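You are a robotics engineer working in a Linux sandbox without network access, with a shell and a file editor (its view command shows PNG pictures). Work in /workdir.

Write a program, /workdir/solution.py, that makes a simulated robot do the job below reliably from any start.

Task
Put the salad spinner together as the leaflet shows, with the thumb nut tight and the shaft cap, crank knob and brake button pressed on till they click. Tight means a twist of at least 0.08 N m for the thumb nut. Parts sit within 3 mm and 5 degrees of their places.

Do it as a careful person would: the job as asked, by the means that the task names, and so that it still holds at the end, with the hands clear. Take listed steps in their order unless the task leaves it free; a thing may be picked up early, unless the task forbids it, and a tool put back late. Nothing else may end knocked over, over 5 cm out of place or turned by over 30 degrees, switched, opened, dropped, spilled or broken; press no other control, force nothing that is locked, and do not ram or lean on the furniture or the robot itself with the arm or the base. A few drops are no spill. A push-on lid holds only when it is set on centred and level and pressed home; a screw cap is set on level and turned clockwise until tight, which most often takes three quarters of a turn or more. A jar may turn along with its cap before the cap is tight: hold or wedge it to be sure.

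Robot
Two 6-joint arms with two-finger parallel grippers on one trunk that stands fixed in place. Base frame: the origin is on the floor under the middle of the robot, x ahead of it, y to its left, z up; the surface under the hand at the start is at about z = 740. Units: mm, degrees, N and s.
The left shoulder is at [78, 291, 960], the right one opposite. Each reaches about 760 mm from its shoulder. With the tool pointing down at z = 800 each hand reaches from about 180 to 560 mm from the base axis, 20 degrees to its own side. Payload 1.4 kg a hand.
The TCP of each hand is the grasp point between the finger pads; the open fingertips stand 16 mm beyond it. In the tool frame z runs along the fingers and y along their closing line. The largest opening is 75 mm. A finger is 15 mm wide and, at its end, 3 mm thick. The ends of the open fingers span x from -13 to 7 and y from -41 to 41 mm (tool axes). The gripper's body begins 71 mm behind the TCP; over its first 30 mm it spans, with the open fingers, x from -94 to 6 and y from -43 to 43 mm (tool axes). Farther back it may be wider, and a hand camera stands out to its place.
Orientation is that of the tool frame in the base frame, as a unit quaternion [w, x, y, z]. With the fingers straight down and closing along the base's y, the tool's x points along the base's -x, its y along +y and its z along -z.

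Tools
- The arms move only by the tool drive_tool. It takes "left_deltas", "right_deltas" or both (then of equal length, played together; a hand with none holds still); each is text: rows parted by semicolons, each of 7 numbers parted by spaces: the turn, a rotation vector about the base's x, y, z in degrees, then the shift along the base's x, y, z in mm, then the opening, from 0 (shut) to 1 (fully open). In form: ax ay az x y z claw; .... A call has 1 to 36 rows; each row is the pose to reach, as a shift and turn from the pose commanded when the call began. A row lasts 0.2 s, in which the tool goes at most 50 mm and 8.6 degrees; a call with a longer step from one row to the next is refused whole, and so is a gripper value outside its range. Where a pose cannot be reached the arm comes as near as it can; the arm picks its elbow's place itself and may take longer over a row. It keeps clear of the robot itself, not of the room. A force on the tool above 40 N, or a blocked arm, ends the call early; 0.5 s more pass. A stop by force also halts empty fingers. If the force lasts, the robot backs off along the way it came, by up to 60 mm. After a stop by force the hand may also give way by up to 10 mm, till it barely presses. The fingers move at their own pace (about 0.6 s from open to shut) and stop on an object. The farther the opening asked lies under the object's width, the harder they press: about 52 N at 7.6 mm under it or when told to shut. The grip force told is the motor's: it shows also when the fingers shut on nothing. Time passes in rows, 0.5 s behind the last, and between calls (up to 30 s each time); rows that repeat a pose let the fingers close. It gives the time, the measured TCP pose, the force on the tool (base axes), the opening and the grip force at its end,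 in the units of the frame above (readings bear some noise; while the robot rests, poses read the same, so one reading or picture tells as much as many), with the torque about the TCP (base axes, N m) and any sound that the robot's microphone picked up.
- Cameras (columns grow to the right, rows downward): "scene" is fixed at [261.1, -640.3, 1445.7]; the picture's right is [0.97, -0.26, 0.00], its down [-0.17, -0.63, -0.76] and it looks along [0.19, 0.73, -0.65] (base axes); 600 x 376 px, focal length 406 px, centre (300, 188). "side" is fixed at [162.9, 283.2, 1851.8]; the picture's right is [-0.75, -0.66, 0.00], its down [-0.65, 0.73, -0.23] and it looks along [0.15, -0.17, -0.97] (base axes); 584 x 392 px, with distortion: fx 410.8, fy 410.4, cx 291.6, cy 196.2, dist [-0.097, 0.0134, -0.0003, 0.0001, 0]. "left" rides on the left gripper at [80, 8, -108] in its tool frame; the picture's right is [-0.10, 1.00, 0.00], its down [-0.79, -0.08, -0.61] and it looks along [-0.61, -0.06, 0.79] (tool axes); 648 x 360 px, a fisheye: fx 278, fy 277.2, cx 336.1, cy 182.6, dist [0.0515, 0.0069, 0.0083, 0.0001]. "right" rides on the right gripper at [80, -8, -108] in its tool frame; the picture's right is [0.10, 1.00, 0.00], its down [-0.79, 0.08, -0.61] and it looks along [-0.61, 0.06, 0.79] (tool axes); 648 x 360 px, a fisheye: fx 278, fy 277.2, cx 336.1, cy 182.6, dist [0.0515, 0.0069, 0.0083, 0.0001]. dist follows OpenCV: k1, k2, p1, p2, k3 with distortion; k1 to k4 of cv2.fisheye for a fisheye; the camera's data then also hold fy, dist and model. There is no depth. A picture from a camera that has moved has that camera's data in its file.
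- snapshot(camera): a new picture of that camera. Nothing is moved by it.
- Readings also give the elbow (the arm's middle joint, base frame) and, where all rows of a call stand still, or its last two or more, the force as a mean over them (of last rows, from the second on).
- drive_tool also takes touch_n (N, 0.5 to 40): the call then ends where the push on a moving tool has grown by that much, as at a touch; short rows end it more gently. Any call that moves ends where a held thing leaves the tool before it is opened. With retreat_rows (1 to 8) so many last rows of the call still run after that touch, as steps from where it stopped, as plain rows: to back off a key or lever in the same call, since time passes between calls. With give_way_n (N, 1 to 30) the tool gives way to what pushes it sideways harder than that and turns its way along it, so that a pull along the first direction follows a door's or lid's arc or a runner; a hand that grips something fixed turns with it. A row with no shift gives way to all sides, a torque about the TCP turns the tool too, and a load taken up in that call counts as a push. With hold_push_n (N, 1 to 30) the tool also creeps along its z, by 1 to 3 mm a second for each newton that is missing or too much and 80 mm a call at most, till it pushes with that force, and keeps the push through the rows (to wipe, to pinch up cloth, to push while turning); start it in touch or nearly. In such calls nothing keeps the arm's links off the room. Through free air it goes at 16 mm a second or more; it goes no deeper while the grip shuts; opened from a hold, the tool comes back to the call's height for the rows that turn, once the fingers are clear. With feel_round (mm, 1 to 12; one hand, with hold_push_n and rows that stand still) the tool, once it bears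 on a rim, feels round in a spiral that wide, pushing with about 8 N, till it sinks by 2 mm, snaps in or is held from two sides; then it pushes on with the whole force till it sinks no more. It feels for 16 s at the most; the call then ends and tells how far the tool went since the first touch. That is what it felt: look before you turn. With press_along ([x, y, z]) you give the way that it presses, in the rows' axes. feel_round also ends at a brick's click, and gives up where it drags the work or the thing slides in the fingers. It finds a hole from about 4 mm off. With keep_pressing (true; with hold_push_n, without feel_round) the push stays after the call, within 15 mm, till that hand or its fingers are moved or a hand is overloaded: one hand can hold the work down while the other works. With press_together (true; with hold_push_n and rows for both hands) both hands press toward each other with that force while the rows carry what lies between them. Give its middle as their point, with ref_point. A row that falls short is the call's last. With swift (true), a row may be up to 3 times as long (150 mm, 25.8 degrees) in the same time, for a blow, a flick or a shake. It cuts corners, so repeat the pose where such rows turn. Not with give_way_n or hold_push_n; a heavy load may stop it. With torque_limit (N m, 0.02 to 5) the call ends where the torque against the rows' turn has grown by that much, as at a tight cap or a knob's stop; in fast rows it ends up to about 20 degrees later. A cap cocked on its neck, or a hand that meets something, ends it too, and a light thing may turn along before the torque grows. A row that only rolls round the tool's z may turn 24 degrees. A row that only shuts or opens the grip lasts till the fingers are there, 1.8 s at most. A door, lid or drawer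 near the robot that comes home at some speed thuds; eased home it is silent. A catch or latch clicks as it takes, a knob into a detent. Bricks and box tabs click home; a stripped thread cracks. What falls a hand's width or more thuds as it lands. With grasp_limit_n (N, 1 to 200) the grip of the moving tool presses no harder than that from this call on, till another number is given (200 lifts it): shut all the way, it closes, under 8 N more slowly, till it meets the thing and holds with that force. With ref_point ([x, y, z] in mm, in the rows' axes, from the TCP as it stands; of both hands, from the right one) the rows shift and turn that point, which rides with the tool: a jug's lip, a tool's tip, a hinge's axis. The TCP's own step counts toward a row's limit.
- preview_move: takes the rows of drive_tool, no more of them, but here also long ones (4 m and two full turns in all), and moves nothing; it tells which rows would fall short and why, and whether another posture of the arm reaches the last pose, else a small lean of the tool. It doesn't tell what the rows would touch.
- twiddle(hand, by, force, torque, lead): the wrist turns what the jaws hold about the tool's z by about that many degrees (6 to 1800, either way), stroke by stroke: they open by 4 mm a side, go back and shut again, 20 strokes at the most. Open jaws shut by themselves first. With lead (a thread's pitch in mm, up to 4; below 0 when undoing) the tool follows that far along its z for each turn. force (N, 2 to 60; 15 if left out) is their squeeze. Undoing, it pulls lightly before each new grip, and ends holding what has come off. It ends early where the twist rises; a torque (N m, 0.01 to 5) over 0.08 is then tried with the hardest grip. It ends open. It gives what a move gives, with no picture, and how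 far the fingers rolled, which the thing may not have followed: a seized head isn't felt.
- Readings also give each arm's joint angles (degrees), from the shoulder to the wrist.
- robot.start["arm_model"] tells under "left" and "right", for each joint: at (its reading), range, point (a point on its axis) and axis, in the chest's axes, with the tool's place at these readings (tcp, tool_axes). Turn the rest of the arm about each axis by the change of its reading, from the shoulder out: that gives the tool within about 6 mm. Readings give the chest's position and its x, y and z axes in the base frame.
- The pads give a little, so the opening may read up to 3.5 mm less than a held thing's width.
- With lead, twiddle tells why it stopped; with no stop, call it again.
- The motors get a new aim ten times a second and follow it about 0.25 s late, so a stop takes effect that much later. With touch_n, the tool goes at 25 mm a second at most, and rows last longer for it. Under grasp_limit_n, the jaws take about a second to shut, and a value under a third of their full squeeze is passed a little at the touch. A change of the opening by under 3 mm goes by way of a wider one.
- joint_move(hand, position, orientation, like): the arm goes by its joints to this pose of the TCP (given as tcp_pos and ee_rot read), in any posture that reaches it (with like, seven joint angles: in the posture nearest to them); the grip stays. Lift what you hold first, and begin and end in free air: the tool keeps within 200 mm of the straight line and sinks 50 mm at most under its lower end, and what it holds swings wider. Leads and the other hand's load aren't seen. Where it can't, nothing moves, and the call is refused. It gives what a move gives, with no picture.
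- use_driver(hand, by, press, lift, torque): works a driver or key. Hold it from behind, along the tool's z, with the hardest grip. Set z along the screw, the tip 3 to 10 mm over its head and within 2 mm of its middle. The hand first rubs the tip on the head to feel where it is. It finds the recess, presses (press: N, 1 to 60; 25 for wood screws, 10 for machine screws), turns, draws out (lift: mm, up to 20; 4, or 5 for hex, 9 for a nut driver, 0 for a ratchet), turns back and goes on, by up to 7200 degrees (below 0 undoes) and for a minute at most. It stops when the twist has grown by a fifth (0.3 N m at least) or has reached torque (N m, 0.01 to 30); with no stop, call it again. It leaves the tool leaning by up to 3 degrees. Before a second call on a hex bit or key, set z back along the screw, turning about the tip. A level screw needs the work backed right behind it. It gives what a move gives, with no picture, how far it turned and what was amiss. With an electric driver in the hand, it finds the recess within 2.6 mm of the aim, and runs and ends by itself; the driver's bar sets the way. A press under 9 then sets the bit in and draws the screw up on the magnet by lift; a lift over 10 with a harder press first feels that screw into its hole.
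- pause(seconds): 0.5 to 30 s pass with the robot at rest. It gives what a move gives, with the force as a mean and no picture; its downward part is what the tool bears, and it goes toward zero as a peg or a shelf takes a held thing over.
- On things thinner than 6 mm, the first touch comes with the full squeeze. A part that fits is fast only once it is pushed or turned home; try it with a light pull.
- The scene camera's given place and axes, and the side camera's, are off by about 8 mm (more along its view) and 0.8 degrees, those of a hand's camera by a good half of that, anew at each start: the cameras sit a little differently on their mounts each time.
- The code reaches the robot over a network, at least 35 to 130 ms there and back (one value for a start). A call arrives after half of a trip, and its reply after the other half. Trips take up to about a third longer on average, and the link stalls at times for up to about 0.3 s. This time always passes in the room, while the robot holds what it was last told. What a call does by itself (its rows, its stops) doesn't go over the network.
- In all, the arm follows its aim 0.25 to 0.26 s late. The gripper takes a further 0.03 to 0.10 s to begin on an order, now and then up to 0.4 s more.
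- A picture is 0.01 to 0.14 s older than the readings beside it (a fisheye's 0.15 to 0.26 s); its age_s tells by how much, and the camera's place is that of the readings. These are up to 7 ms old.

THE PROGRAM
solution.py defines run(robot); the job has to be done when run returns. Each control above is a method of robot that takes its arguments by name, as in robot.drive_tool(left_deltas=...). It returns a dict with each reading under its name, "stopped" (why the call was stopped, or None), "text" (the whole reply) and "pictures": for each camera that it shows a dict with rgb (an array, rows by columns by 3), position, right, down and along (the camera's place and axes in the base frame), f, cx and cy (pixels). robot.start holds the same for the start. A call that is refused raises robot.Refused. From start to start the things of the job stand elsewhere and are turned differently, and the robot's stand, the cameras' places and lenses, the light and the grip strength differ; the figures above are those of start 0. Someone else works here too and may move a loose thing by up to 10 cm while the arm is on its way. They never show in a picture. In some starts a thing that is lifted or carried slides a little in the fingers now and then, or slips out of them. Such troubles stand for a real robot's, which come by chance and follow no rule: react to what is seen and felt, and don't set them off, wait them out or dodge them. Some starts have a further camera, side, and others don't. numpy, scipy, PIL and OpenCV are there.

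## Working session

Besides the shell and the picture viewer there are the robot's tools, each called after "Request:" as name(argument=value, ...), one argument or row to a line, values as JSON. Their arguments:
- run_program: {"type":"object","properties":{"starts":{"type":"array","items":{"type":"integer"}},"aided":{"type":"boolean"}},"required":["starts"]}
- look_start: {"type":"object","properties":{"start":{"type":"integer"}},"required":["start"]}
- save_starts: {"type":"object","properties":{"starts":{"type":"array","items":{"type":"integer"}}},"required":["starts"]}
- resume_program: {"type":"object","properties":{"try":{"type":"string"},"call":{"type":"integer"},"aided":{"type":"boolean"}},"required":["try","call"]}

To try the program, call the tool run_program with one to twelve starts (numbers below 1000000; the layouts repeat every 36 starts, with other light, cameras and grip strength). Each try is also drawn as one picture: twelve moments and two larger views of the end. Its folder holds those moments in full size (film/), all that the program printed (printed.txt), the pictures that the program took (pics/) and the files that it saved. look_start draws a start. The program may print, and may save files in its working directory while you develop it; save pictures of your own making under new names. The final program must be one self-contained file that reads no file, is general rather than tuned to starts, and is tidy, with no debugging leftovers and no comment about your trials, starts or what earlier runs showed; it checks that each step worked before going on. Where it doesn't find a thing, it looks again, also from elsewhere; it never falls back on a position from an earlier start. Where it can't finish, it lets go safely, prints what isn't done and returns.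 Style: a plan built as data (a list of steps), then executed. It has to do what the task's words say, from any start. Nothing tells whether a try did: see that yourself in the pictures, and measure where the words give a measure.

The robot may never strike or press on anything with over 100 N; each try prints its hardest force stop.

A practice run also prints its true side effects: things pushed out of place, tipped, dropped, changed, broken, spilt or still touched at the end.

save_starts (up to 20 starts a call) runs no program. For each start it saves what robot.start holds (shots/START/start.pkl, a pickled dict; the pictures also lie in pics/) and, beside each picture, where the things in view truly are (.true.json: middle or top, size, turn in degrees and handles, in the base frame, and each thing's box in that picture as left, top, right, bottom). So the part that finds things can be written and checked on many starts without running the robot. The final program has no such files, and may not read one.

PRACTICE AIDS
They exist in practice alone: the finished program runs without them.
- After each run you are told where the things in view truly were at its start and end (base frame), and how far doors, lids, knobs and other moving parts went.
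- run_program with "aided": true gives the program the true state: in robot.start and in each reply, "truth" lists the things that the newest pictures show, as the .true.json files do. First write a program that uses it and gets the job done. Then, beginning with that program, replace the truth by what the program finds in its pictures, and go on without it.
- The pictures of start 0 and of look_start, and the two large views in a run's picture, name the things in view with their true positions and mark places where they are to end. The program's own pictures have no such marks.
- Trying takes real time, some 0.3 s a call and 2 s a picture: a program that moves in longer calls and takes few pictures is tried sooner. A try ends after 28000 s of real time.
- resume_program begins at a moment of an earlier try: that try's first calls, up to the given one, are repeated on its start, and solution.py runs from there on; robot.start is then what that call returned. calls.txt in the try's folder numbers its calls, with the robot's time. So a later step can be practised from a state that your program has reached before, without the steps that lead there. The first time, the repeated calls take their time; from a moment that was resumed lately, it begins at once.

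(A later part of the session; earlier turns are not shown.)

```bash
cd /workdir && cat src/p7*.py | head -520
```

```text
# ---------------------------------------------------------------- the job

@dataclass(frozen=True)
class Step:
    """A part goes to a seat on its host. It first touches entry mm above that and waits at hover mm."""
    part: str
    host: str
    seat: tuple
    entry: float
    hover: float
    finish: str

    @property
    def distance(self):
        """From how far to look at it."""
        return 260 if self.part in LARGE else 200


PLAN = [
    Step('basket', 'bowl', (0, 0, 8.4), 12, 45, 'set'),
    Step('disc', 'bowl', (0, 0, 77), 7, 28, 'set'),
    Step('lid', 'bowl', (0, 0, 87), 8, 42, 'set'),
    Step('gear', 'disc', (0, 0, 21.5), 20.5, 28, 'key'),
    Step('cap', 'disc', (0, 0, 34), 8, 16, 'click'),
    Step('wheel', 'lid', (*STUD, 12), 31, 39, 'mesh'),
    Step('nut', 'lid', (*STUD, 33), 10, 18, 'screw'),
    Step('knob', 'wheel', (*CRANK_PIN, 11), 13, 21, 'click'),
    Step('button', 'lid', (*PEG, 11.2), 8, 16, 'click'),
]
ATTEMPTS = 12
CLICK_FORCES = (14, 22, 30)
TURNING = Site((0, 0, 10), 24, 26)
TWISTS = [(6, .2), (10, .25)]  # push and torque limit: to run the nut down, and to tighten it
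PARK = (200, 500, 1000, 50, 0)
SURVEYS = [[(250, 380, 980, 10, 0), (350, 420, 980, -40, 10), (470, 260, 960, -10, 25), (380, 120, 985, 30, 8),
            (340, 50, 980, -40, 18)],
           [(330, 480, 990, 30, 10), (400, 330, 1000, 0, 15), (260, 200, 980, -25, 0), (430, 60, 980, -20, 30)]]


def stand(side, x, y, z, yaw, pitch):
    way = 1 if side == 'left' else -1
    return pose((x, y * way, z), tool_axes(yaw * way, pitch))


class Moved(Trouble):
    """The bowl has left its place."""

    def __init__(self):
        super().__init__('the bowl is not where it was')


class Builder:
    """Carries out the plan."""

    def __init__(self, robot):
        self.world, readings = World(), dict(robot.start)
        self.arms = [Arm(robot, self.world, side, readings) for side in SIDES]
        self.first_pictures, self.surveys, self.taken_from = robot.start['pictures'], cycle(SURVEYS), None
        self.unsure, self.close_ups, self.tried, self.parked, self.clicked = set(SMALL), {}, [], set(), set()

    # -------- moving and looking

    def other(self, arm):
        return self.arms[arm is self.arms[0]]

    def free_arms(self):
        return [arm for arm in self.arms if not arm.held]

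    def frame(self, name):
        body = self.world.bodies[name]
        return self.arms[SIDES.index(body.carrier)].tool @ body.rest if body.carrier in SIDES else self.world.frame(name)

    def travel(self, arm, goal, opening=FULL_OPENING, alone=True):
        if alone:
            self.park(self.other(arm))
        self.parked.discard(arm)
        load = carry(self.world.bodies[arm.held].rest, SKIN[arm.held]) if arm.held else np.zeros((0, 3))
        opening = 0 if arm.held else opening
        path = Room(arm, self.other(arm)).route(goal, max(arm.width, opening), load)
        arm.opening, arm.trim = opening, np.zeros(6)
        arm.follow(path)

    def park(self, arm):
        if arm not in self.parked:
            self.travel(arm, stand(arm.side, *PARK), alone=False)
            self.parked.add(arm)

    def picture(self, arm, data=None):
        data = data or arm.call('snapshot', camera=arm.side)['pictures'][arm.side]
        stances = self.world.note({a.side: Stance(a.side, a.chain, a.read, a.width) for a in self.arms})
        return Picture(data, arm.side, stances, arm.mount, self.world.gains[arm.side])

    def survey(self):
        pictures = []
        for arm, place in product(self.free_arms(), next(self.surveys)):
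            self.travel(arm, stand(arm.side, *place))
            pictures.append(self.picture(arm))
        return pictures

    def get_bearings(self):
        world, pictures = self.world, [self.picture(arm, self.first_pictures[arm.side]) for arm in self.arms]
        for _ in range(3):
            pictures += self.survey()
            before = world.belief.copy()
            try:
                fit = world.calibrate(pictures)
                break
            except Trouble:
                world.belief, world.bodies, pictures = before, {}, pictures[-10:]
        else:
            raise Trouble('the large parts were not found')
        self.unsure |= {name for name, least in zip(LARGE, (.72, .72, .55, .55)) if fit.share(name) < least}
        for name in SMALL:
            score, foot = world.search(name, pictures)[0]
            if score > .3:
                options = world.rests(name, foot)[:None if name == 'wheel' else 1]
                world.accept(world.choose(name, pictures, options, reach=6)[0])

    def glance(self, point, distance, earlier=()):
        """A picture of a point from the arm that gets the best view of it."""
        eyes = [self.world.sight(picture).eye for picture in earlier]
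        views = [(*Room(arm).view(point, distance, 55, eyes), arm) for arm in self.free_arms()]
        cost, goal, arm = min(views, key=lambda view: view[0] + 3 * (view[2] in self.parked))
        if not np.isfinite(cost):
            raise Trouble('there is no room for a look')
        self.travel(arm, goal)
        return self.picture(arm)

    def watch(self, arm, point, distance, ahead):
        """Brings the other arm where it sees a point from the side; returns the arms that see it."""
        watcher = self.other(arm)
        cost, goal = Room(watcher, arm, ahead=ahead).view(point, distance, 30, [carry(arm.tool, EYE)])
        if np.isfinite(cost):
            try:
                self.travel(watcher, goal, alone=False)
                return [arm, watcher]
            except Trouble:
                self.park(watcher)
        return [arm]

    def update(self, pictures, without=(), doubted=None):
        """Fits what is known to new pictures. Things that have left their places are sought nearby."""
        world = self.world
        names = [name for name in world.bodies if name not in without and not {name, world.root(name)} & self.unsure]
        fingers = [(arm.side, way) for arm in self.arms for way in FINGERS if not arm.held]
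        guesses = [(doubted, np.r_[shift, 0, 0, 0]) for shift in ring(3, 4)] if doubted else []
        if 'lid' in names and world.root('lid') == 'bowl' and world.belief.spread('lid')[5] > 1.8:
            guesses += [('lid', np.r_[np.zeros(5), yaw]) for yaw in (-14, -7, 7, 14)]
        fit = world.fit(pictures, names + fingers, guesses=guesses)
        gone = [name for name in names if name in COLOUR and fit.refutes(world.group(name), name in LARGE)]
        if gone:
            fit = world.fit(pictures, [name for name in names if world.root(name) not in gone] + fingers)
        world.accept(fit)
        for name in gone:
            self.unsure.add(name)
            self.seek(self.top() if name == 'bowl' else name, pictures)
        return fit

    def need_bowl(self):
        if 'bowl' in self.unsure:
            raise Moved

    def top(self):
        """The uppermost large part of what has been built."""
        return next(name for name in LARGE if self.world.root(name) == 'bowl')

    def seek(self, name, pictures, anywhere=False):
        """Looks for a thing round its last place, and takes note if it has moved. Tells whether it was seen."""
        world = self.world
        known = name in world.bodies
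        score, foot = world.search(name, pictures, None if anywhere or not known else world.middle(name))[0]
        if score < {'bowl': .2}.get(name, .3 if name in LARGE else .45):
            return False
        root, way = (world.root(name), norm((foot - world.middle(name))[:2])) if known else (name, np.inf)
        if way > 4 + SHAPES[name].radius / 2.5:
            world.put(root, pose(foot, world.frame(root)[:3, :3] if root == 'bowl' else np.eye(3)), [8, 8, .3, .2, .2, 0])
            self.unsure.add(root)
        if way > 22 + SHAPES[name].radius / 4:
            self.close_ups[root] = []
        return True

    def locate(self, name):
        """Looks at a loose part, or at what has been built, from several sides until its pose is certain."""
        world, self.close_ups[name] = self.world, []
        seen = self.top() if name == 'bowl' else name
        self.unsure.add(name)
        distance, misses = 240 if name in LARGE else 175, 0
        for _ in range(8):
            if name not in world.bodies or misses > 1:
                pictures, misses = self.survey(), 0
                self.update(pictures)
                if not self.seek(seen, pictures, anywhere=True):
                    break
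            picture = self.glance(world.middle(seen), 290 if misses else distance, self.close_ups[name])
            self.update([picture])
            if not self.seek(seen, [picture]):
                misses += 1
                continue
            pictures = self.close_ups[name] = self.close_ups[name][-2:] + [picture]
            if len(pictures) > 1 and self.identify(name, seen, pictures):
                self.unsure.discard(name)
                return
        raise Trouble(f'the {name} was not found')

    def identify(self, name, seen, pictures):
        """Works out how a thing lies; tells whether the pictures leave no doubt."""
        world, before = self.world, self.world.bodies[name]
        foot = world.search(seen, pictures, world.middle(seen), 40)[0][1]
        if name == 'bowl':
            options = [(pose(place, before.rest[:3, :3]), [10, 10, .3, .2, .2, 0], 0)
                       for place in (foot, before.rest[:3, 3])]
            if seen == 'lid':
                world.bodies[name] = Body(None, options[0][0])
                world.turn_to('lid', world.find_handle(pictures, world.frame('lid')))
                world.belief.loosen('lid', 8 * np.eye(6)[5])
        else:
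            options = world.rests(name, foot)
            if name == 'lid':
                options = [(world.find_handle(pictures, rest), *others) for rest, *others in options]
        fit, lead = world.choose(name, pictures, options, reach=24 if name in LARGE else 10, along={seen} - {name})
        if fit.share(seen) < (.35 if name in LARGE else .45) or (lead < .08 and len(pictures) < 3):
            world.bodies[name] = before
            return False
        world.accept(fit)
        self.tell_ends(name, pictures)
        return True

    def tell_ends(self, name, pictures):
        """Settles what the outline leaves open: which end is the top, or where the wheel's pin is."""
        world = self.world
        if name == 'wheel':
            world.turn_to(name, world.find_pin(pictures, world.frame(name)))
        elif name == 'gear' and world.frame(name)[:3, 2] @ [-.3, 0, 1] < 0:
            world.turn_over(name)
        elif name in TUMBLING[1:] and world.upside_down(name, pictures):
            world.turn_over(name)

    # -------- taking and setting down

    def goals(self, step):
        """The poses in which a part may end, and what speaks against each."""
        yaws = np.arange(0, 360, 15) + 7
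        goals = self.world.frame(step.host) @ pose(step.seat, about(Z, yaws))
        spots = {'lid': ((STUD, 1), (PEG, .3)), 'wheel': ((CRANK_PIN, .3),)}.get(step.part, ())
        costs = np.zeros(len(goals))
        for spot, weight in spots:
            stretch = np.min([norm((carry(goals, [[*spot, 0]])[:, 0] - arm.chain.base)[:, :2]) for arm in self.arms], 0)
            costs += weight * (np.maximum(stretch - 470, 0) / 32) ** 2
        return goals, costs - costs.min()

    def choose_move(self, step):
        """The next move for a part, and whether it ends on the seat."""
        planner, frame = Planner(self.arms, step.part, self.tried), self.world.frame(step.part)
        goals, costs = self.goals(step)
        direct = planner.direct(frame, goals, costs, step.hover)
        if direct and direct.cost < 22:
            return direct, True
        detour = planner.by_way_of(frame, goals, costs, step.hover)
        if direct and (not detour or direct.cost < detour.cost + 4):
            return direct, True
        if not detour:
            raise Trouble(f'the {step.part} cannot be gripped')
        return detour, False

    def aim_anew(self, step):
        """The best way to the seat with the part as it is held."""
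        last, (goals, costs) = self.tried[-1], self.goals(step)
        grasps = np.array([inverse(self.world.bodies[step.part].rest)] * len(goals))
        move = Room(last.arm).best(last.site, costs, grasps, goals, (0, step.hover))
        if not move:
            raise Trouble(f'the {step.part} has to be taken another way')
        return move

    def take(self, name, move):
        world, arm, site = self.world, move.arm, move.site
        self.tried.append(move)
        planned = world.frame(name)
        skin, spot = carry(planned, SKIN[name]), carry(planned, site.point)
        lift = skin[norm((skin - spot)[:, :2]) < 45, 2].max() + 14 - spot[2]
        self.travel(arm, shifted(planned @ move.grasp, Z * lift), site.width + GRIP_ROOM)
        world.belief.loosen(name, [1, 1, .2, 0, 0, 0])
        picture = self.picture(arm)
        share = self.update([picture], doubted=name).share(name)
        if name not in self.unsure and name in SMALL:
            self.tell_ends(name, self.close_ups.get(name, []) + [picture])
        if share < .35 or name in self.unsure or norm(turn_of(world.frame(name)[:3, :3] @ planned[:3, :3].T)) > 20:
            self.unsure.add(name)
            raise Trouble(f'the {name} does not lie as it seemed')
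        self.need_bowl()
        target = world.frame(name) @ move.grasp
        arm.settle(shifted(target, Z * lift), 1.2)
        arm.glide(target, -lift)
        if norm((arm.tool - target)[:3, 3]) > 5:
            arm.rise(lift)
            raise Trouble(f'the hand does not get to the {name}')
        arm.set_fingers(0, grasp_limit_n=site.force)
        self.unsure.add(name)
        if not -4.5 < arm.width - site.width < 3:
            arm.set_fingers(site.width + GRIP_ROOM)
            arm.rise(lift)
            raise Trouble(f'the fingers missed the {name}')
        self.taken_from = world.frame(name)
        rest = inverse(arm.tool) @ self.taken_from
        world.put(name, shifted(rest, -Y * carry(rest, site.point)[1]),
                  [.8, .8, .8, 1.5, 1.5, min(SHAPES[name].period, 5)], arm.side)
        arm.held, arm.held_width = name, arm.width
        self.unsure.discard(name)
        arm.rise(lift + 12)

    def let_go(self, arm, lift, host=None):
        name, frame = arm.held, self.frame(arm.held)
        arm.held = None
        self.world.put(name, inverse(self.world.frame(host)) @ frame if host else frame,
                       [2, 2, 2, 3, 3, SHAPES[name].twist / 2], host)
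        self.unsure.add(name)
        if not arm.opening:
            arm.set_fingers(arm.held_width + RELEASE_ROOM)
        arm.rise(lift)

    def set_down(self, arm, goal):
        target = goal @ inverse(self.world.bodies[arm.held].rest)
        self.travel(arm, shifted(target, 24 * Z))
        arm.glide(target, -24)
        self.let_go(arm, 40)

    # -------- mounting

    def seat(self, step):
        """The pose on the seat that is nearest to the part's own."""
        host, axes = self.world.frame(step.host), self.frame(step.part)[:3, :3]
        seat = pose(carry(host, step.seat), between(axes[:, 2], host[:3, 2]) @ axes)
        if step.finish == 'mesh' and self.world.root(step.part) in SIDES:
            gear, pitch = self.world.frame('gear'), SHAPES['wheel'].period
            line = heading(seat[:3, 3] - gear[:3, 3])
            phase = (line - heading(gear[:3, 0])) / SHAPES['gear'].period
            seat = seat @ pose(axes=about(Z, wrapped(line + 180 - (.5 - phase) * pitch - heading(seat[:3, 0]), pitch)))
        return seat

    def above_seat(self, step):
        return (self.frame(step.part) - self.seat(step))[2, 3]

    def jostled(self):
        """Allows for what a touch may have done to the things built so far."""
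        for name, spread in (('bowl', [1, 1, 0, 0, 0, 0]), ('lid', [.2, .2, .1, .1, .1, 2]),
                             ('gear', [0, 0, 0, 0, 0, 5]), ('wheel', [0, 0, 0, 0, 0, 2])):
            if name in self.world.bodies and self.world.root(name) == 'bowl':
                self.world.belief.loosen(name, spread)

    def see_in_hand(self, step, pictures):
        """Finds the held part and its host in pictures."""
        world, name = self.world, step.part
        self.update(pictures, [name])
        self.need_bowl()
        if step.host == 'wheel':
            self.tell_ends('wheel', pictures)
        world.belief.loosen(name, [.4, .4, .4, .7, .7, min(SHAPES[name].period, 2)])
        fit = world.fit(pictures, [name])
        if fit.share(name) < .47:
            body, changes = world.bodies[name], [(0, 0 * Z), *product((-12, 12, -25, 25), [0 * Z])]
            changes += product([0], (-5 * X, 5 * X, -5 * Z, 5 * Z))
            options = [(shifted(spun(body.rest, TIP, about(Y, swing)), slide),
                        [3, 3, 3, *[5 if swing else 3] * 2, SHAPES[name].twist], .08 * bool(swing))
                       for swing, slide in changes]
            fit = world.choose(name, pictures, options, body.carrier)[0]
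        if fit.share(name) < .3:
            raise Trouble(f'the {name} does not sit in the hand as it should')
        world.accept(fit)

    def approach(self, step, move):
        """Brings the held part over its seat, higher than all that is built; returns the arms that see it."""
        world, arm = self.world, move.arm
        seated = move.goal @ inverse(world.bodies[step.part].rest)
        top = max(carry(world.frame(name), SKIN[name])[:, 2].max() for name in world.group('bowl'))
        path = Room(arm).climb(shifted(seated, Z * step.hover), seated[2, 3] + top + 10 - move.goal[2, 3])
        self.travel(arm, arm.tool_at(path[-1]))
        point = np.r_[move.goal[:2, 3], max(move.goal[2, 3] + step.hover, BOARD_TOP + 100)]
        return self.watch(arm, point, step.distance, [path[0]])

    def line_up(self, step, move, eyes):
        """Brings the held part right over its seat; returns the tool's pose there."""
        arm, tolerance = move.arm, 1. if step.finish == 'set' else .55
        for again in range(5):
            self.see_in_hand(step, [self.picture(eye) for eye in eyes])
            target = shifted(self.seat(step), Z * step.hover) @ inverse(self.world.bodies[step.part].rest)
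            miss = norm((self.frame(step.part) - self.seat(step))[:2, 3])
            skew = norm(turn_of(target[:3, :3] @ arm.tool[:3, :3].T))
            if again and miss < tolerance and skew < 1.5:
                break
            way = shifted(target, np.outer((0, -step.hover), Z))
            if Room(arm).clearances(way, arm.joints_for(way), arm.held_width + RELEASE_ROOM).min() < 0:
                raise Trouble(f'the {step.part} has turned in the hand')
            arm.settle(target, tolerance)
            if again and miss < 2 and skew < 3:
                break
            eyes = eyes if miss > 8 or skew > 5 else eyes[:1]
        return target

    def sink(self, arm, step, hover):
        """Lowers the part until it bears, feeling for the way in where it stands on something."""
        free, arm.clicked = step.hover - step.entry - 2, False
        arm.glide(shifted(hover, -Z * free), -free)
        self.jostled()
        arm.press(3, rows=8 + round(step.entry / 3))
        if self.above_seat(step) > step.entry - 2.5:
            arm.press(8, rows=4, feel_round=4)
            arm.press(3, rows=6)
        for sweep in {'key': (35, -70, 70, -70), 'mesh': (6, -12, 12, -12)}.get(step.finish, ()):
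            if self.above_seat(step) > 3:
                arm.press(3, path=arm.swing(self.frame(step.part)[:3, 3], sweep))
        down = -5 < self.above_seat(step) < (step.entry - 2 if step.finish in ('click', 'screw') else 3)
        down = down and (step.finish != 'click' or self.click(arm))
        arm.relax()
        if not down:
            arm.rise(step.hover - self.above_seat(step))
        return down

    def click(self, arm):
        """Presses ever harder until the part has clicked, easing off each time so as not to jerk it loose."""
        for force in CLICK_FORCES:
            arm.press(force, rows=10)
            arm.press(3, rows=6)
            if arm.clicked:
                break
        return arm.clicked

    def mount(self, step, move):
        arm, eyes = move.arm, self.approach(step, move)
        if not any(self.sink(arm, step, self.line_up(step, move, eyes)) for _ in range(3)):
            raise Trouble(f'the {step.part} does not go on')
        for _ in range(3):
            arm.set_fingers(arm.held_width + RELEASE_ROOM)
            if step.finish != 'click' or arm.clicked:
                break
            arm.set_fingers(0)
            self.click(arm)
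        if arm.clicked:
            self.clicked.add(step.part)
        self.let_go(arm, 45, step.host)
        self.check(step, [self.picture(eye) for eye in eyes], 1)

    def check(self, step, pictures, doubt):
        """Finds a part at its seat in pictures. If it sits as it should, it counts with its host from then on."""
        world, name, twist = self.world, step.part, SHAPES[step.part].twist
        self.update(pictures, [name])
        self.need_bowl()
        seat, before = inverse(world.frame(step.host)) @ self.seat(step), world.bodies[name]
        options = [(seat @ pose(Z * lift), [*[1.6 * doubt] * 5, twist], 0) for lift in (0, THREAD_CAUGHT, step.entry)]
        fit = world.choose(name, pictures, options, step.host, reach=4 * doubt)[0]
        off = inverse(seat) @ world.bodies[name].rest @ nudge(fit.belief[name])
        highest = THREAD_CAUGHT + 1.8 if step.finish == 'screw' else 2.2
        if (fit.share(name) > .3 and norm(off[:2, 3]) < 2.5 and off[2, 3] < highest and tilt_of(off[:3, 2]) < 4
                and (step.finish != 'click' or name in self.clicked)):
            world.accept(fit)
            world.put(name, seat @ pose(off[:3, 3] * Z * (step.finish == 'screw'), about(Z, heading(off[:3, 0]))),
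                      [.5, .5, .5 if step.finish == 'screw' else .12, .2, .2, twist / 5], step.host)
            self.unsure.discard(name)
        elif doubt == 1:
            world.bodies[name] = before
        else:
            world.put(name, world.frame(step.host) @ seat @ off, [1, 1, 1, 2, 2, twist / 2])
            if fit.share(name) > .45:
                self.unsure.discard(name)

    def look_at_seat(self, step):
        """Has a closer look where a part was last known to be at its seat."""
        place = self.seat(step)[:3, 3]
        if self.carrier(step.part) == step.host or norm((self.world.frame(step.part)[:3, 3] - place)[:2]) < 25:
            first = self.glance(place, step.distance)
            self.close_ups[step.part] = [first, self.glance(place, step.distance, [first])]
            self.check(step, self.close_ups[step.part], 3)

    def stroke(self, arm, sweep, push, torque):
        """Takes the nut, turns it along a sweep and lets go. Returns the turn, and whether the nut held against it."""
        world = self.world
        nut, lid = world.frame('nut')[:3, 3], world.frame('lid')
        arm.circle(shifted(sweep, nut), 0)
        arm.set_fingers(0, grasp_limit_n=TURNING.force)
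        if abs(arm.width - TURNING.width) > 4:
            arm.set_fingers(TURNING.width + TURN_ROOM)
            self.unsure.add('nut')
            raise Trouble('the fingers missed the nut')
        start = arm.tool
        stopped = arm.press(push, path=arm.swing(nut, -STROKE_STEP * (len(sweep) - 1)), torque_limit=torque)['stopped']
        change = arm.tool @ inverse(start)
        turned = (45 - heading(change[:3, 0])) % 360 - 45
        arm.set_fingers(TURNING.width + TURN_ROOM)
        world.bodies['lid'].rest = world.bodies['lid'].rest @ pose(axes=about(Z, wrapped(
            heading(carry(change, nut) - lid[:3, 3]) - heading(nut - lid[:3, 3]))))
        self.jostled()
        return turned, bool(stopped)

    def tighten(self, step):
        """Screws the nut down stroke by stroke, until it has reached its seat and twice held against the twist."""
        world, name = self.world, step.part
        seat, nut = self.seat(step), world.frame(name)[:3, 3]
        _, sweep, arm = min(((*Room(arm, without=[name]).strokes(seat, TURNING), arm) for arm in self.arms),
                            key=lambda option: option[0])
        if sweep is None:
            raise Trouble('there is no room to turn the nut')
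        door = arm.chain.margin(arm.joints_for(shifted(sweep, nut + 30 * Z))).argmax()
        self.travel(arm, shifted(sweep[door], nut + 24 * Z), TURNING.width + TURN_ROOM)
        self.update([self.picture(arm)])
        self.need_bowl()
        nut = world.frame(name)[:3, 3]
        arm.settle(shifted(sweep[door], nut + 24 * Z), 1)
        arm.glide(shifted(sweep[door], nut), -24)
        holds, total = 0, 0
        try:
            while holds < 2:
                lid, nut = world.frame('lid'), world.frame(name)[:3, 3]
                turned, stopped = self.stroke(arm, sweep, *TWISTS[holds])
                total += max(turned, 30)
                drop = min(turned / 360 * THREAD_PITCH, max(self.above_seat(step), 0))
                world.bodies[name].rest = shifted(world.bodies[name].rest, -Z * drop)
                world.belief.loosen(name, [0, 0, .15, 0, 0, 0])
                fit = self.update([self.picture(arm)])
                dragged = wrapped(heading(lid[:3, 0]) - heading(world.frame('lid')[:3, 0]))
                self.note(turned, stopped, dragged, fit)
                self.need_bowl()
                if total > 10 * 360 or (fit.refutes([name], False) and not stopped):
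```

```bash
cd /workdir && sed -n 520,620p src/p7*.py; cat src/dev.py
```

```text
                if total > 10 * 360 or (fit.refutes([name], False) and not stopped):
                    self.unsure.add(name)
                    raise Trouble('the nut does not go down')
                holds = holds + 1 if (stopped or dragged > 4) and self.above_seat(step) < 1.3 else 0
        finally:
            arm.circle(shifted(sweep, nut if 'bowl' in self.unsure else world.frame(name)[:3, 3]), door)
            arm.rise(45)
        pictures = [self.picture(arm)]
        self.update(pictures)
        self.tell_ends('wheel', pictures)

    def note(self, *values):
        pass

    def recover(self):
        """Frees the hands after a mishap."""
        for arm in self.arms:
            arm.aim = None
            if arm.held and arm.width < arm.held_width - 5:
                name, frame = arm.held, self.frame(arm.held)
                arm.held, arm.opening = None, arm.held_width + RELEASE_ROOM
                below = np.r_[frame[:2, 3], self.world.ground(frame[:3, 3], True)]
                self.world.put(name, pose(below, between(frame[:3, 2], Z) @ frame[:3, :3]), [8, 8, 1, 1, 1, 0])
                self.unsure.add(name)
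                arm.rise(30)
            elif arm.held:
                if 'bowl' in self.unsure:
                    with suppress(Trouble):
                        self.locate('bowl')
                planner, frame = Planner([arm], arm.held, []), self.frame(arm.held)
                grasp, site = inverse(self.world.bodies[arm.held].rest), self.tried[-1].site
                pitch = np.degrees(np.arctan2(-grasp[2, 0], -grasp[2, 2]))
                holds = [(planner.rooms[0], site, np.zeros(1), grasp[None], np.array([pitch]))]
                move = cheapest(planner.set_down(holds, spot) for _, spot in planner.free_spots(frame, 5))
                self.set_down(arm, move.goal if move else shifted(self.taken_from, Z))

    def carrier(self, name):
        return self.world.bodies[name].carrier if name in self.world.bodies else None

    def advance(self, step):
        """Takes a step as far as one grasp allows."""
        name = step.part
        if 'bowl' in self.unsure:
            self.locate('bowl')
        if name in self.unsure and name in self.world.bodies:
            self.look_at_seat(step)
        if name in self.unsure:
            self.locate(name)
        self.need_bowl()
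        if self.carrier(name) in SIDES:
            self.mount(step, self.aim_anew(step))
        elif self.carrier(name) is None:
            move, last = self.choose_move(step)
            self.take(name, move)
            if last:
                self.mount(step, move)
            else:
                self.set_down(move.arm, move.goal)
                self.tried = []

    def carry_out(self, step):
        self.tried, upset = [], False
        for _ in range(ATTEMPTS):
            try:
                if upset:
                    self.recover()
                upset = False
                self.advance(step)
                if self.carrier(step.part) == step.host and step.part not in self.unsure:
                    return self.tighten(step) if step.finish == 'screw' else None
            except Trouble as trouble:
                upset = upset or not isinstance(trouble, Moved)
                print(f'{step.part}: {trouble}')
        raise Trouble(f'the {step.part} could not be brought home')

    def clear_hands(self):
        for action in (self.recover, *(partial(self.park, arm) for arm in self.arms)):
            try:
                action()
            except Trouble as trouble:
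                print(f'While clearing the hands: {trouble}')


def run(robot):
    builder, left = Builder(robot), list(PLAN)
    try:
        builder.get_bearings()
        while left:
            builder.carry_out(left[0])
            left.pop(0)
        print('The salad spinner is put together.')
    except (Trouble, ArithmeticError, LookupError, ValueError) as trouble:
        print(f'Stopped: {trouble}. Not done:', ', '.join(step.part for step in left))
    builder.clear_hands()


# ================================================================ development harness (not part of the final program)
import pickle, time, os, traceback, functools, glob
np.set_printoptions(precision=1, suppress=True, linewidth=220)
FULL={'bowl':'spinner bowl','basket':'spinner basket','disc':'drive disc','lid':'spinner lid','wheel':'crank wheel','gear':'small gear','cap':'shaft cap','nut':'thumb nut','knob':'crank knob','button':'brake button','board':'spinner board'}
class D:
    log=None; n=0; truth={}; B=None; t0=time.time(); pics=0; calls=[]; sim=0; cpu=0
def L(*a):
    print('[%d %ds]'%(D.n,time.time()-D.t0),*[('%.2f'%x if isinstance(x,(float,np.floating)) else x) for x in a],file=D.log,flush=True)
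def tr(n):
    t=D.truth.get(FULL[n]); return '' if t is None else 'T%s y%d t%d'%([int(x) for x in t['centre']],t['yaw'],t['tilt'])
def est(n):
    T=D.B.frame(n); return '%s E%s y%.0f t%.1f %s'%(n,carry(T,Z*SHAPES[n].height/2),heading(T[:3,0]),tilt_of(T[:3,2]),tr(n))
class Proxy:
    def __init__(s,r): s.r=r; s.start=r.start; s.Refused=r.Refused
    def __getattr__(s,name):
        def f(**kw):
            D.n+=1
            if time.time()-D.t0>MAXREAL: raise SystemError('time is up')
            try: r=getattr(s.r,name)(**kw)
            except s.r.Refused as e: L('REFUSED',name,e); raise
            for t in r.get('truth',[]): D.truth[t['name']]=t
            ex=[l for l in r['text'].split('\n') if not l.startswith(('time','left_','right_','chest','left joints','right joints','taken'))]
            if ex: L('  reply',ex)
            D.calls.append((D.n,name,kw,{k:v for k,v in r.items() if k not in('pictures','text')}))
            return r
        return f
def wrap(cls,name,after=None,before=None):
    f=getattr(cls,name)
    @functools.wraps(f)
    def g(self,*a,**k):
        if before: before(self,*a,**k)
        r=f(self,*a,**k)
        if after: after(self,r,*a,**k)
        return r
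    setattr(cls,name,g)
def draw(W,pictures,belief,tag):
    for p in pictures:
        S=W.sight(p,belief); k=2; im=(255*(cv2.resize(p.rgb,None,fx=k,fy=k,interpolation=cv2.INTER_CUBIC).clip(0,255)/255)**.8).astype(np.uint8)
        for n in list(W.bodies)+[(p.side,1),(p.side,-1)]:
            P,uv,nm,c=S.outline(n)
            if not len(P): continue
            off,w=p.edges(uv,nm,c,1.5)
            for (u,v),o,ww in zip(uv,off,w): cv2.circle(im,(int(((u+.5)*k-.5)*16),int(((v+.5)*k-.5)*16)),14,(0,255,255) if ww>.15 and abs(o)<.8 else (255,0,255),-1,cv2.LINE_AA,4)
        cv2.imwrite('o%04d_%s.jpg'%(p.n,p.side),im[...,::-1],[1,88])
def state(B):
    W=B.world
    return dict(mean=W.belief.mean.copy(),cov=W.belief.cov.copy(),at=dict(W.belief.at),bodies={n:(b.carrier,b.rest.copy()) for n,b in W.bodies.items()},count=W.count,gains=W.gains,
      stances={h:(s.read,s.width,s.stray) for h,s in W.stances.items()},unsure=set(B.unsure),clicked=set(B.clicked),parked=[a.side for a in B.parked],truth=dict(D.truth),n=D.n,
      readings={k:v for k,v in B.arms[0].readings.items() if k!='pictures'},arms=[{k:v for k,v in a.__dict__.items() if k not in('robot','world','chain','readings')} for a in B.arms])
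def restore(B,s):
    W=B.world; W.belief.mean,W.belief.cov,W.belief.at=s['mean'],s['cov'],s['at']; W.bodies={n:Body(*b) for n,b in s['bodies'].items()}; W.count=s['count']; W.gains=s['gains']
    B.arms[0].readings.update(s['readings'])
    for a,d in zip(B.arms,s['arms']): a.__dict__.update(d)
    W.stances={h:Stance(h,B.arms[SIDES.index(h)].chain,*v) for h,v in s['stances'].items()}; B.unsure=s['unsure']; B.clicked=s.get('clicked',set()); B.parked={a for a in B.arms if a.side in s['parked']}; D.truth=s['truth']; D.n=s['n']
def first(run):
    k=run.split('start')[-1]
    return pickle.load(open((glob.glob('/workdir/runs/*_start%s/first.pkl'%k)+['/workdir/shots/%s/start.pkl'%k])[0],'rb'))
def checkpoint(B,tag):
    pickle.dump(state(B),open('state_%s.pkl'%tag,'wb')); L('== checkpoint',tag,'call',D.n)
def on_picture(B,p,arm,data=None):
    p.n=D.n; D.pics+=1; raw=data or arm.readings['pictures'][arm.side]
    pickle.dump(dict(pic=raw,side=arm.side,state=state(B)),open('p%04d_%s.pkl'%(D.n,arm.side),'wb'))
def shares(f): return ' '.join('%s:%.2f/%d'%(n if isinstance(n,str) else 'f',f.share(n),e) for n,e in f.expected.items() if e>6)
def install():
    wrap(Builder,'picture',on_picture)
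    wrap(Builder,'update',lambda B,f,P,*a,**k:(L('  update',[p.side[0] for p in P],shares(f)),draw(B.world,P,None,'')))
    wrap(World,'calibrate',lambda W,f,P:(L('calibrated',shares(f)),draw(W,P,None,'')))
    wrap(World,'choose',lambda W,r,n,P,*a,**k:(L('  choose',n,r[0].share(n),'lead',r[1]),len(P)<5 and draw(W,P,r[0].belief,'')))
    wrap(World,'search',lambda W,r,n,P,*a,**k:L('  search',n,len(P),[(round(float(s),2),f.round()) for s,f in r[:2]]) if len(P)>3 or r[0][0]<.6 else None)
    wrap(World,'turn_over',lambda W,r,n:L('  turned over',n))
    wrap(Builder,'get_bearings',lambda B,r:[L('  ',est(n)) for n in B.world.bodies])
    wrap(Builder,'carry_out',None,lambda B,s:checkpoint(B,s.part))
    wrap(Builder,'tighten',None,lambda B,s:(checkpoint(B,'tighten'),setattr(D,'step',s)))
    wrap(Builder,'clear_hands',None,lambda B:(L('clearing'),L(''.join(traceback.format_exception(D.exc))) if getattr(D,'exc',0) else 0))
    co=Builder.carry_out
    def guarded(B,s):
        try: return co(B,s)
        except Exception as e: D.exc=e; raise
    Builder.carry_out=guarded
    wrap(Builder,'locate',lambda B,r,n:L('located',est(n)))
    def mv(B,r,step):
        m,last=r; T=m.goal@m.grasp; P=B.world.frame(step.part)@m.grasp
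        L('move',step.part,m.arm.side,'last' if last else 'relay','cost',m.cost,'site',m.site.point,'pick',m.arm.joints_for(P).round(),'pitch %.0f'%tilt_of(-P[:3,2]),'goal',m.goal[:3,3].round(),m.arm.joints_for(T).round(),'pitch %.0f tilt %.0f yaw %.0f'%(tilt_of(-T[:3,2]),tilt_of(m.goal[:3,2]),heading(m.goal[:3,0])))
    wrap(Builder,'choose_move',mv)
    wrap(Builder,'take',lambda B,r,n,m:L('took',est(n),'w',m.arm.width))
    wrap(Builder,'see_in_hand',lambda B,r,s,P:(L('  in hand',est(s.part),'miss',(B.frame(s.part)-B.seat(s))[:3,3],'|',est(s.host)),draw(B.world,P,None,'')))
    wrap(Builder,'check',lambda B,r,s,P,d:L('checked',B.carrier(s.part),est(s.part)))
    wrap(Builder,'sink',None,lambda B,a,s,h:setattr(D,'step',s))
    wrap(Arm,'settle',lambda a,r,t,tol:L('  settled',(a.tool-t)[:3,3],'trim',np.array2string(a.trim,precision=2)))
    wrap(Arm,'set_fingers',lambda a,r,o,**k:L('  fingers',o,a.width,'tool',a.tool[:3,3]) if k and a.held is None and not getattr(D,'quiet',0) else None)
    def pr(a,r,force,rows=10,path=None,**k):
        if not getattr(D,'quiet',0): L('  press',force,k,'turn' if path is not None else '','off',(D.B.frame(D.step.part)-D.B.seat(D.step))[:3,3],'F',r[a.side+'_contact_force'],'w',a.width,tr(D.step.part))
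    wrap(Arm,'press',pr)
    Builder.note=lambda B,t,s,d,f:checkpoint(B,'stroke%d'%D.n) or L('  stroke',t,s,'dragged',d,'above',B.above_seat(PLAN_NUT),'share',f.share('nut'),est('nut'),est('lid'),'T',[B.arms[0].readings[h+'_torque'][2] for h in SIDES])
    wrap(Builder,'watch',lambda B,r,a,*x:L('  watch',len(r),B.other(a).tool[:3,3],B.other(a).joints.round()))
    wrap(Room,'strokes',lambda R,r,*a:L('  strokes',R.arm.side,r[0],r[1] is not None and ((len(r[1])-1)*6,'pitch %.0f'%tilt_of(-r[1][0,:3,2]))))
    init=Trouble.__init__
    def trouble(s,*a):
        init(s,*a); L('TROUBLE',*a); D.troubles+=1
        if D.troubles>MAXT: raise RuntimeError('too many troubles')
    Trouble.__init__=trouble
final_run=run; PLAN_NUT=PLAN[6]
def run(robot):
    D.log=open('log.txt','w'); D.t0=time.time(); D.n=0; D.calls=[]; D.pics=0; D.troubles=0; D.exc=None; D.truth={t['name']:t for t in robot.start.get('truth',[])}
    if not getattr(D,'installed',0): install(); D.installed=1
    P=Proxy(robot); init=Builder.__init__; plan=list(PLAN); bearings=Builder.get_bearings
    def start(B,r):
        D.B=B
        if RESUME:
            s=pickle.load(open('/workdir/runs/%s/state_%s.pkl'%RESUME,'rb')); P.start=first(RESUME[0]); init(B,P); restore(B,s)
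        else: init(B,r); pickle.dump(r.start,open('first.pkl','wb'))
    Builder.__init__=start
    names=[s.part for s in PLAN]
    if UNTIL: del PLAN[names.index(UNTIL)+1:]
    if RESUME:
        Builder.get_bearings=lambda B:None; del PLAN[:names.index(RESUME[1] if RESUME[1] in names else 'nut')]
    PLAN[:]=[s for s in PLAN if s.part not in SKIP]
    try: (EXPERIMENT or final_run)(P)
    except Exception: traceback.print_exc(); traceback.print_exc(file=D.log)
    finally:
        Builder.__init__=init; PLAN[:]=plan; Builder.get_bearings=bearings
        pickle.dump(D.calls,open('calls.pkl','wb')); L('END pics',D.pics,'cpu',time.process_time()); print('calls',D.n,'pics',D.pics,'real %ds'%(time.time()-D.t0))
MAXREAL=3300; SKIP=(); RESUME=None; UNTIL=None; MAXT=3; EXPERIMENT=None

def odd(robot):
    B=Builder(robot); B.get_bearings()
    def mount(step,move):
        arm=move.arm
        B.see_in_hand(step,[B.picture(arm)]); L('ODD DONE',est(step.part))
        if step is not steps[-1]: B.recover()
        raise StopIteration
    B.mount=mount
    parts=ONLY or [n for n in ('disc','lid')+SMALL if FULL[n] in D.truth and D.truth[FULL[n]]['tilt']>4 and not (n in('disc','nut') and D.truth[FULL[n]]['tilt']<100)]
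    L('odd parts',parts)
    steps=[Step(n,'bowl',(0,0,100) if n in('disc','lid','gear','cap') else (-40,0,115),10,20,'set') for n in parts]
    for s in steps:
        try: B.carry_out(s)
        except Trouble as t: L('GAVE UP',t)
        except StopIteration: pass
ONLY=()
```

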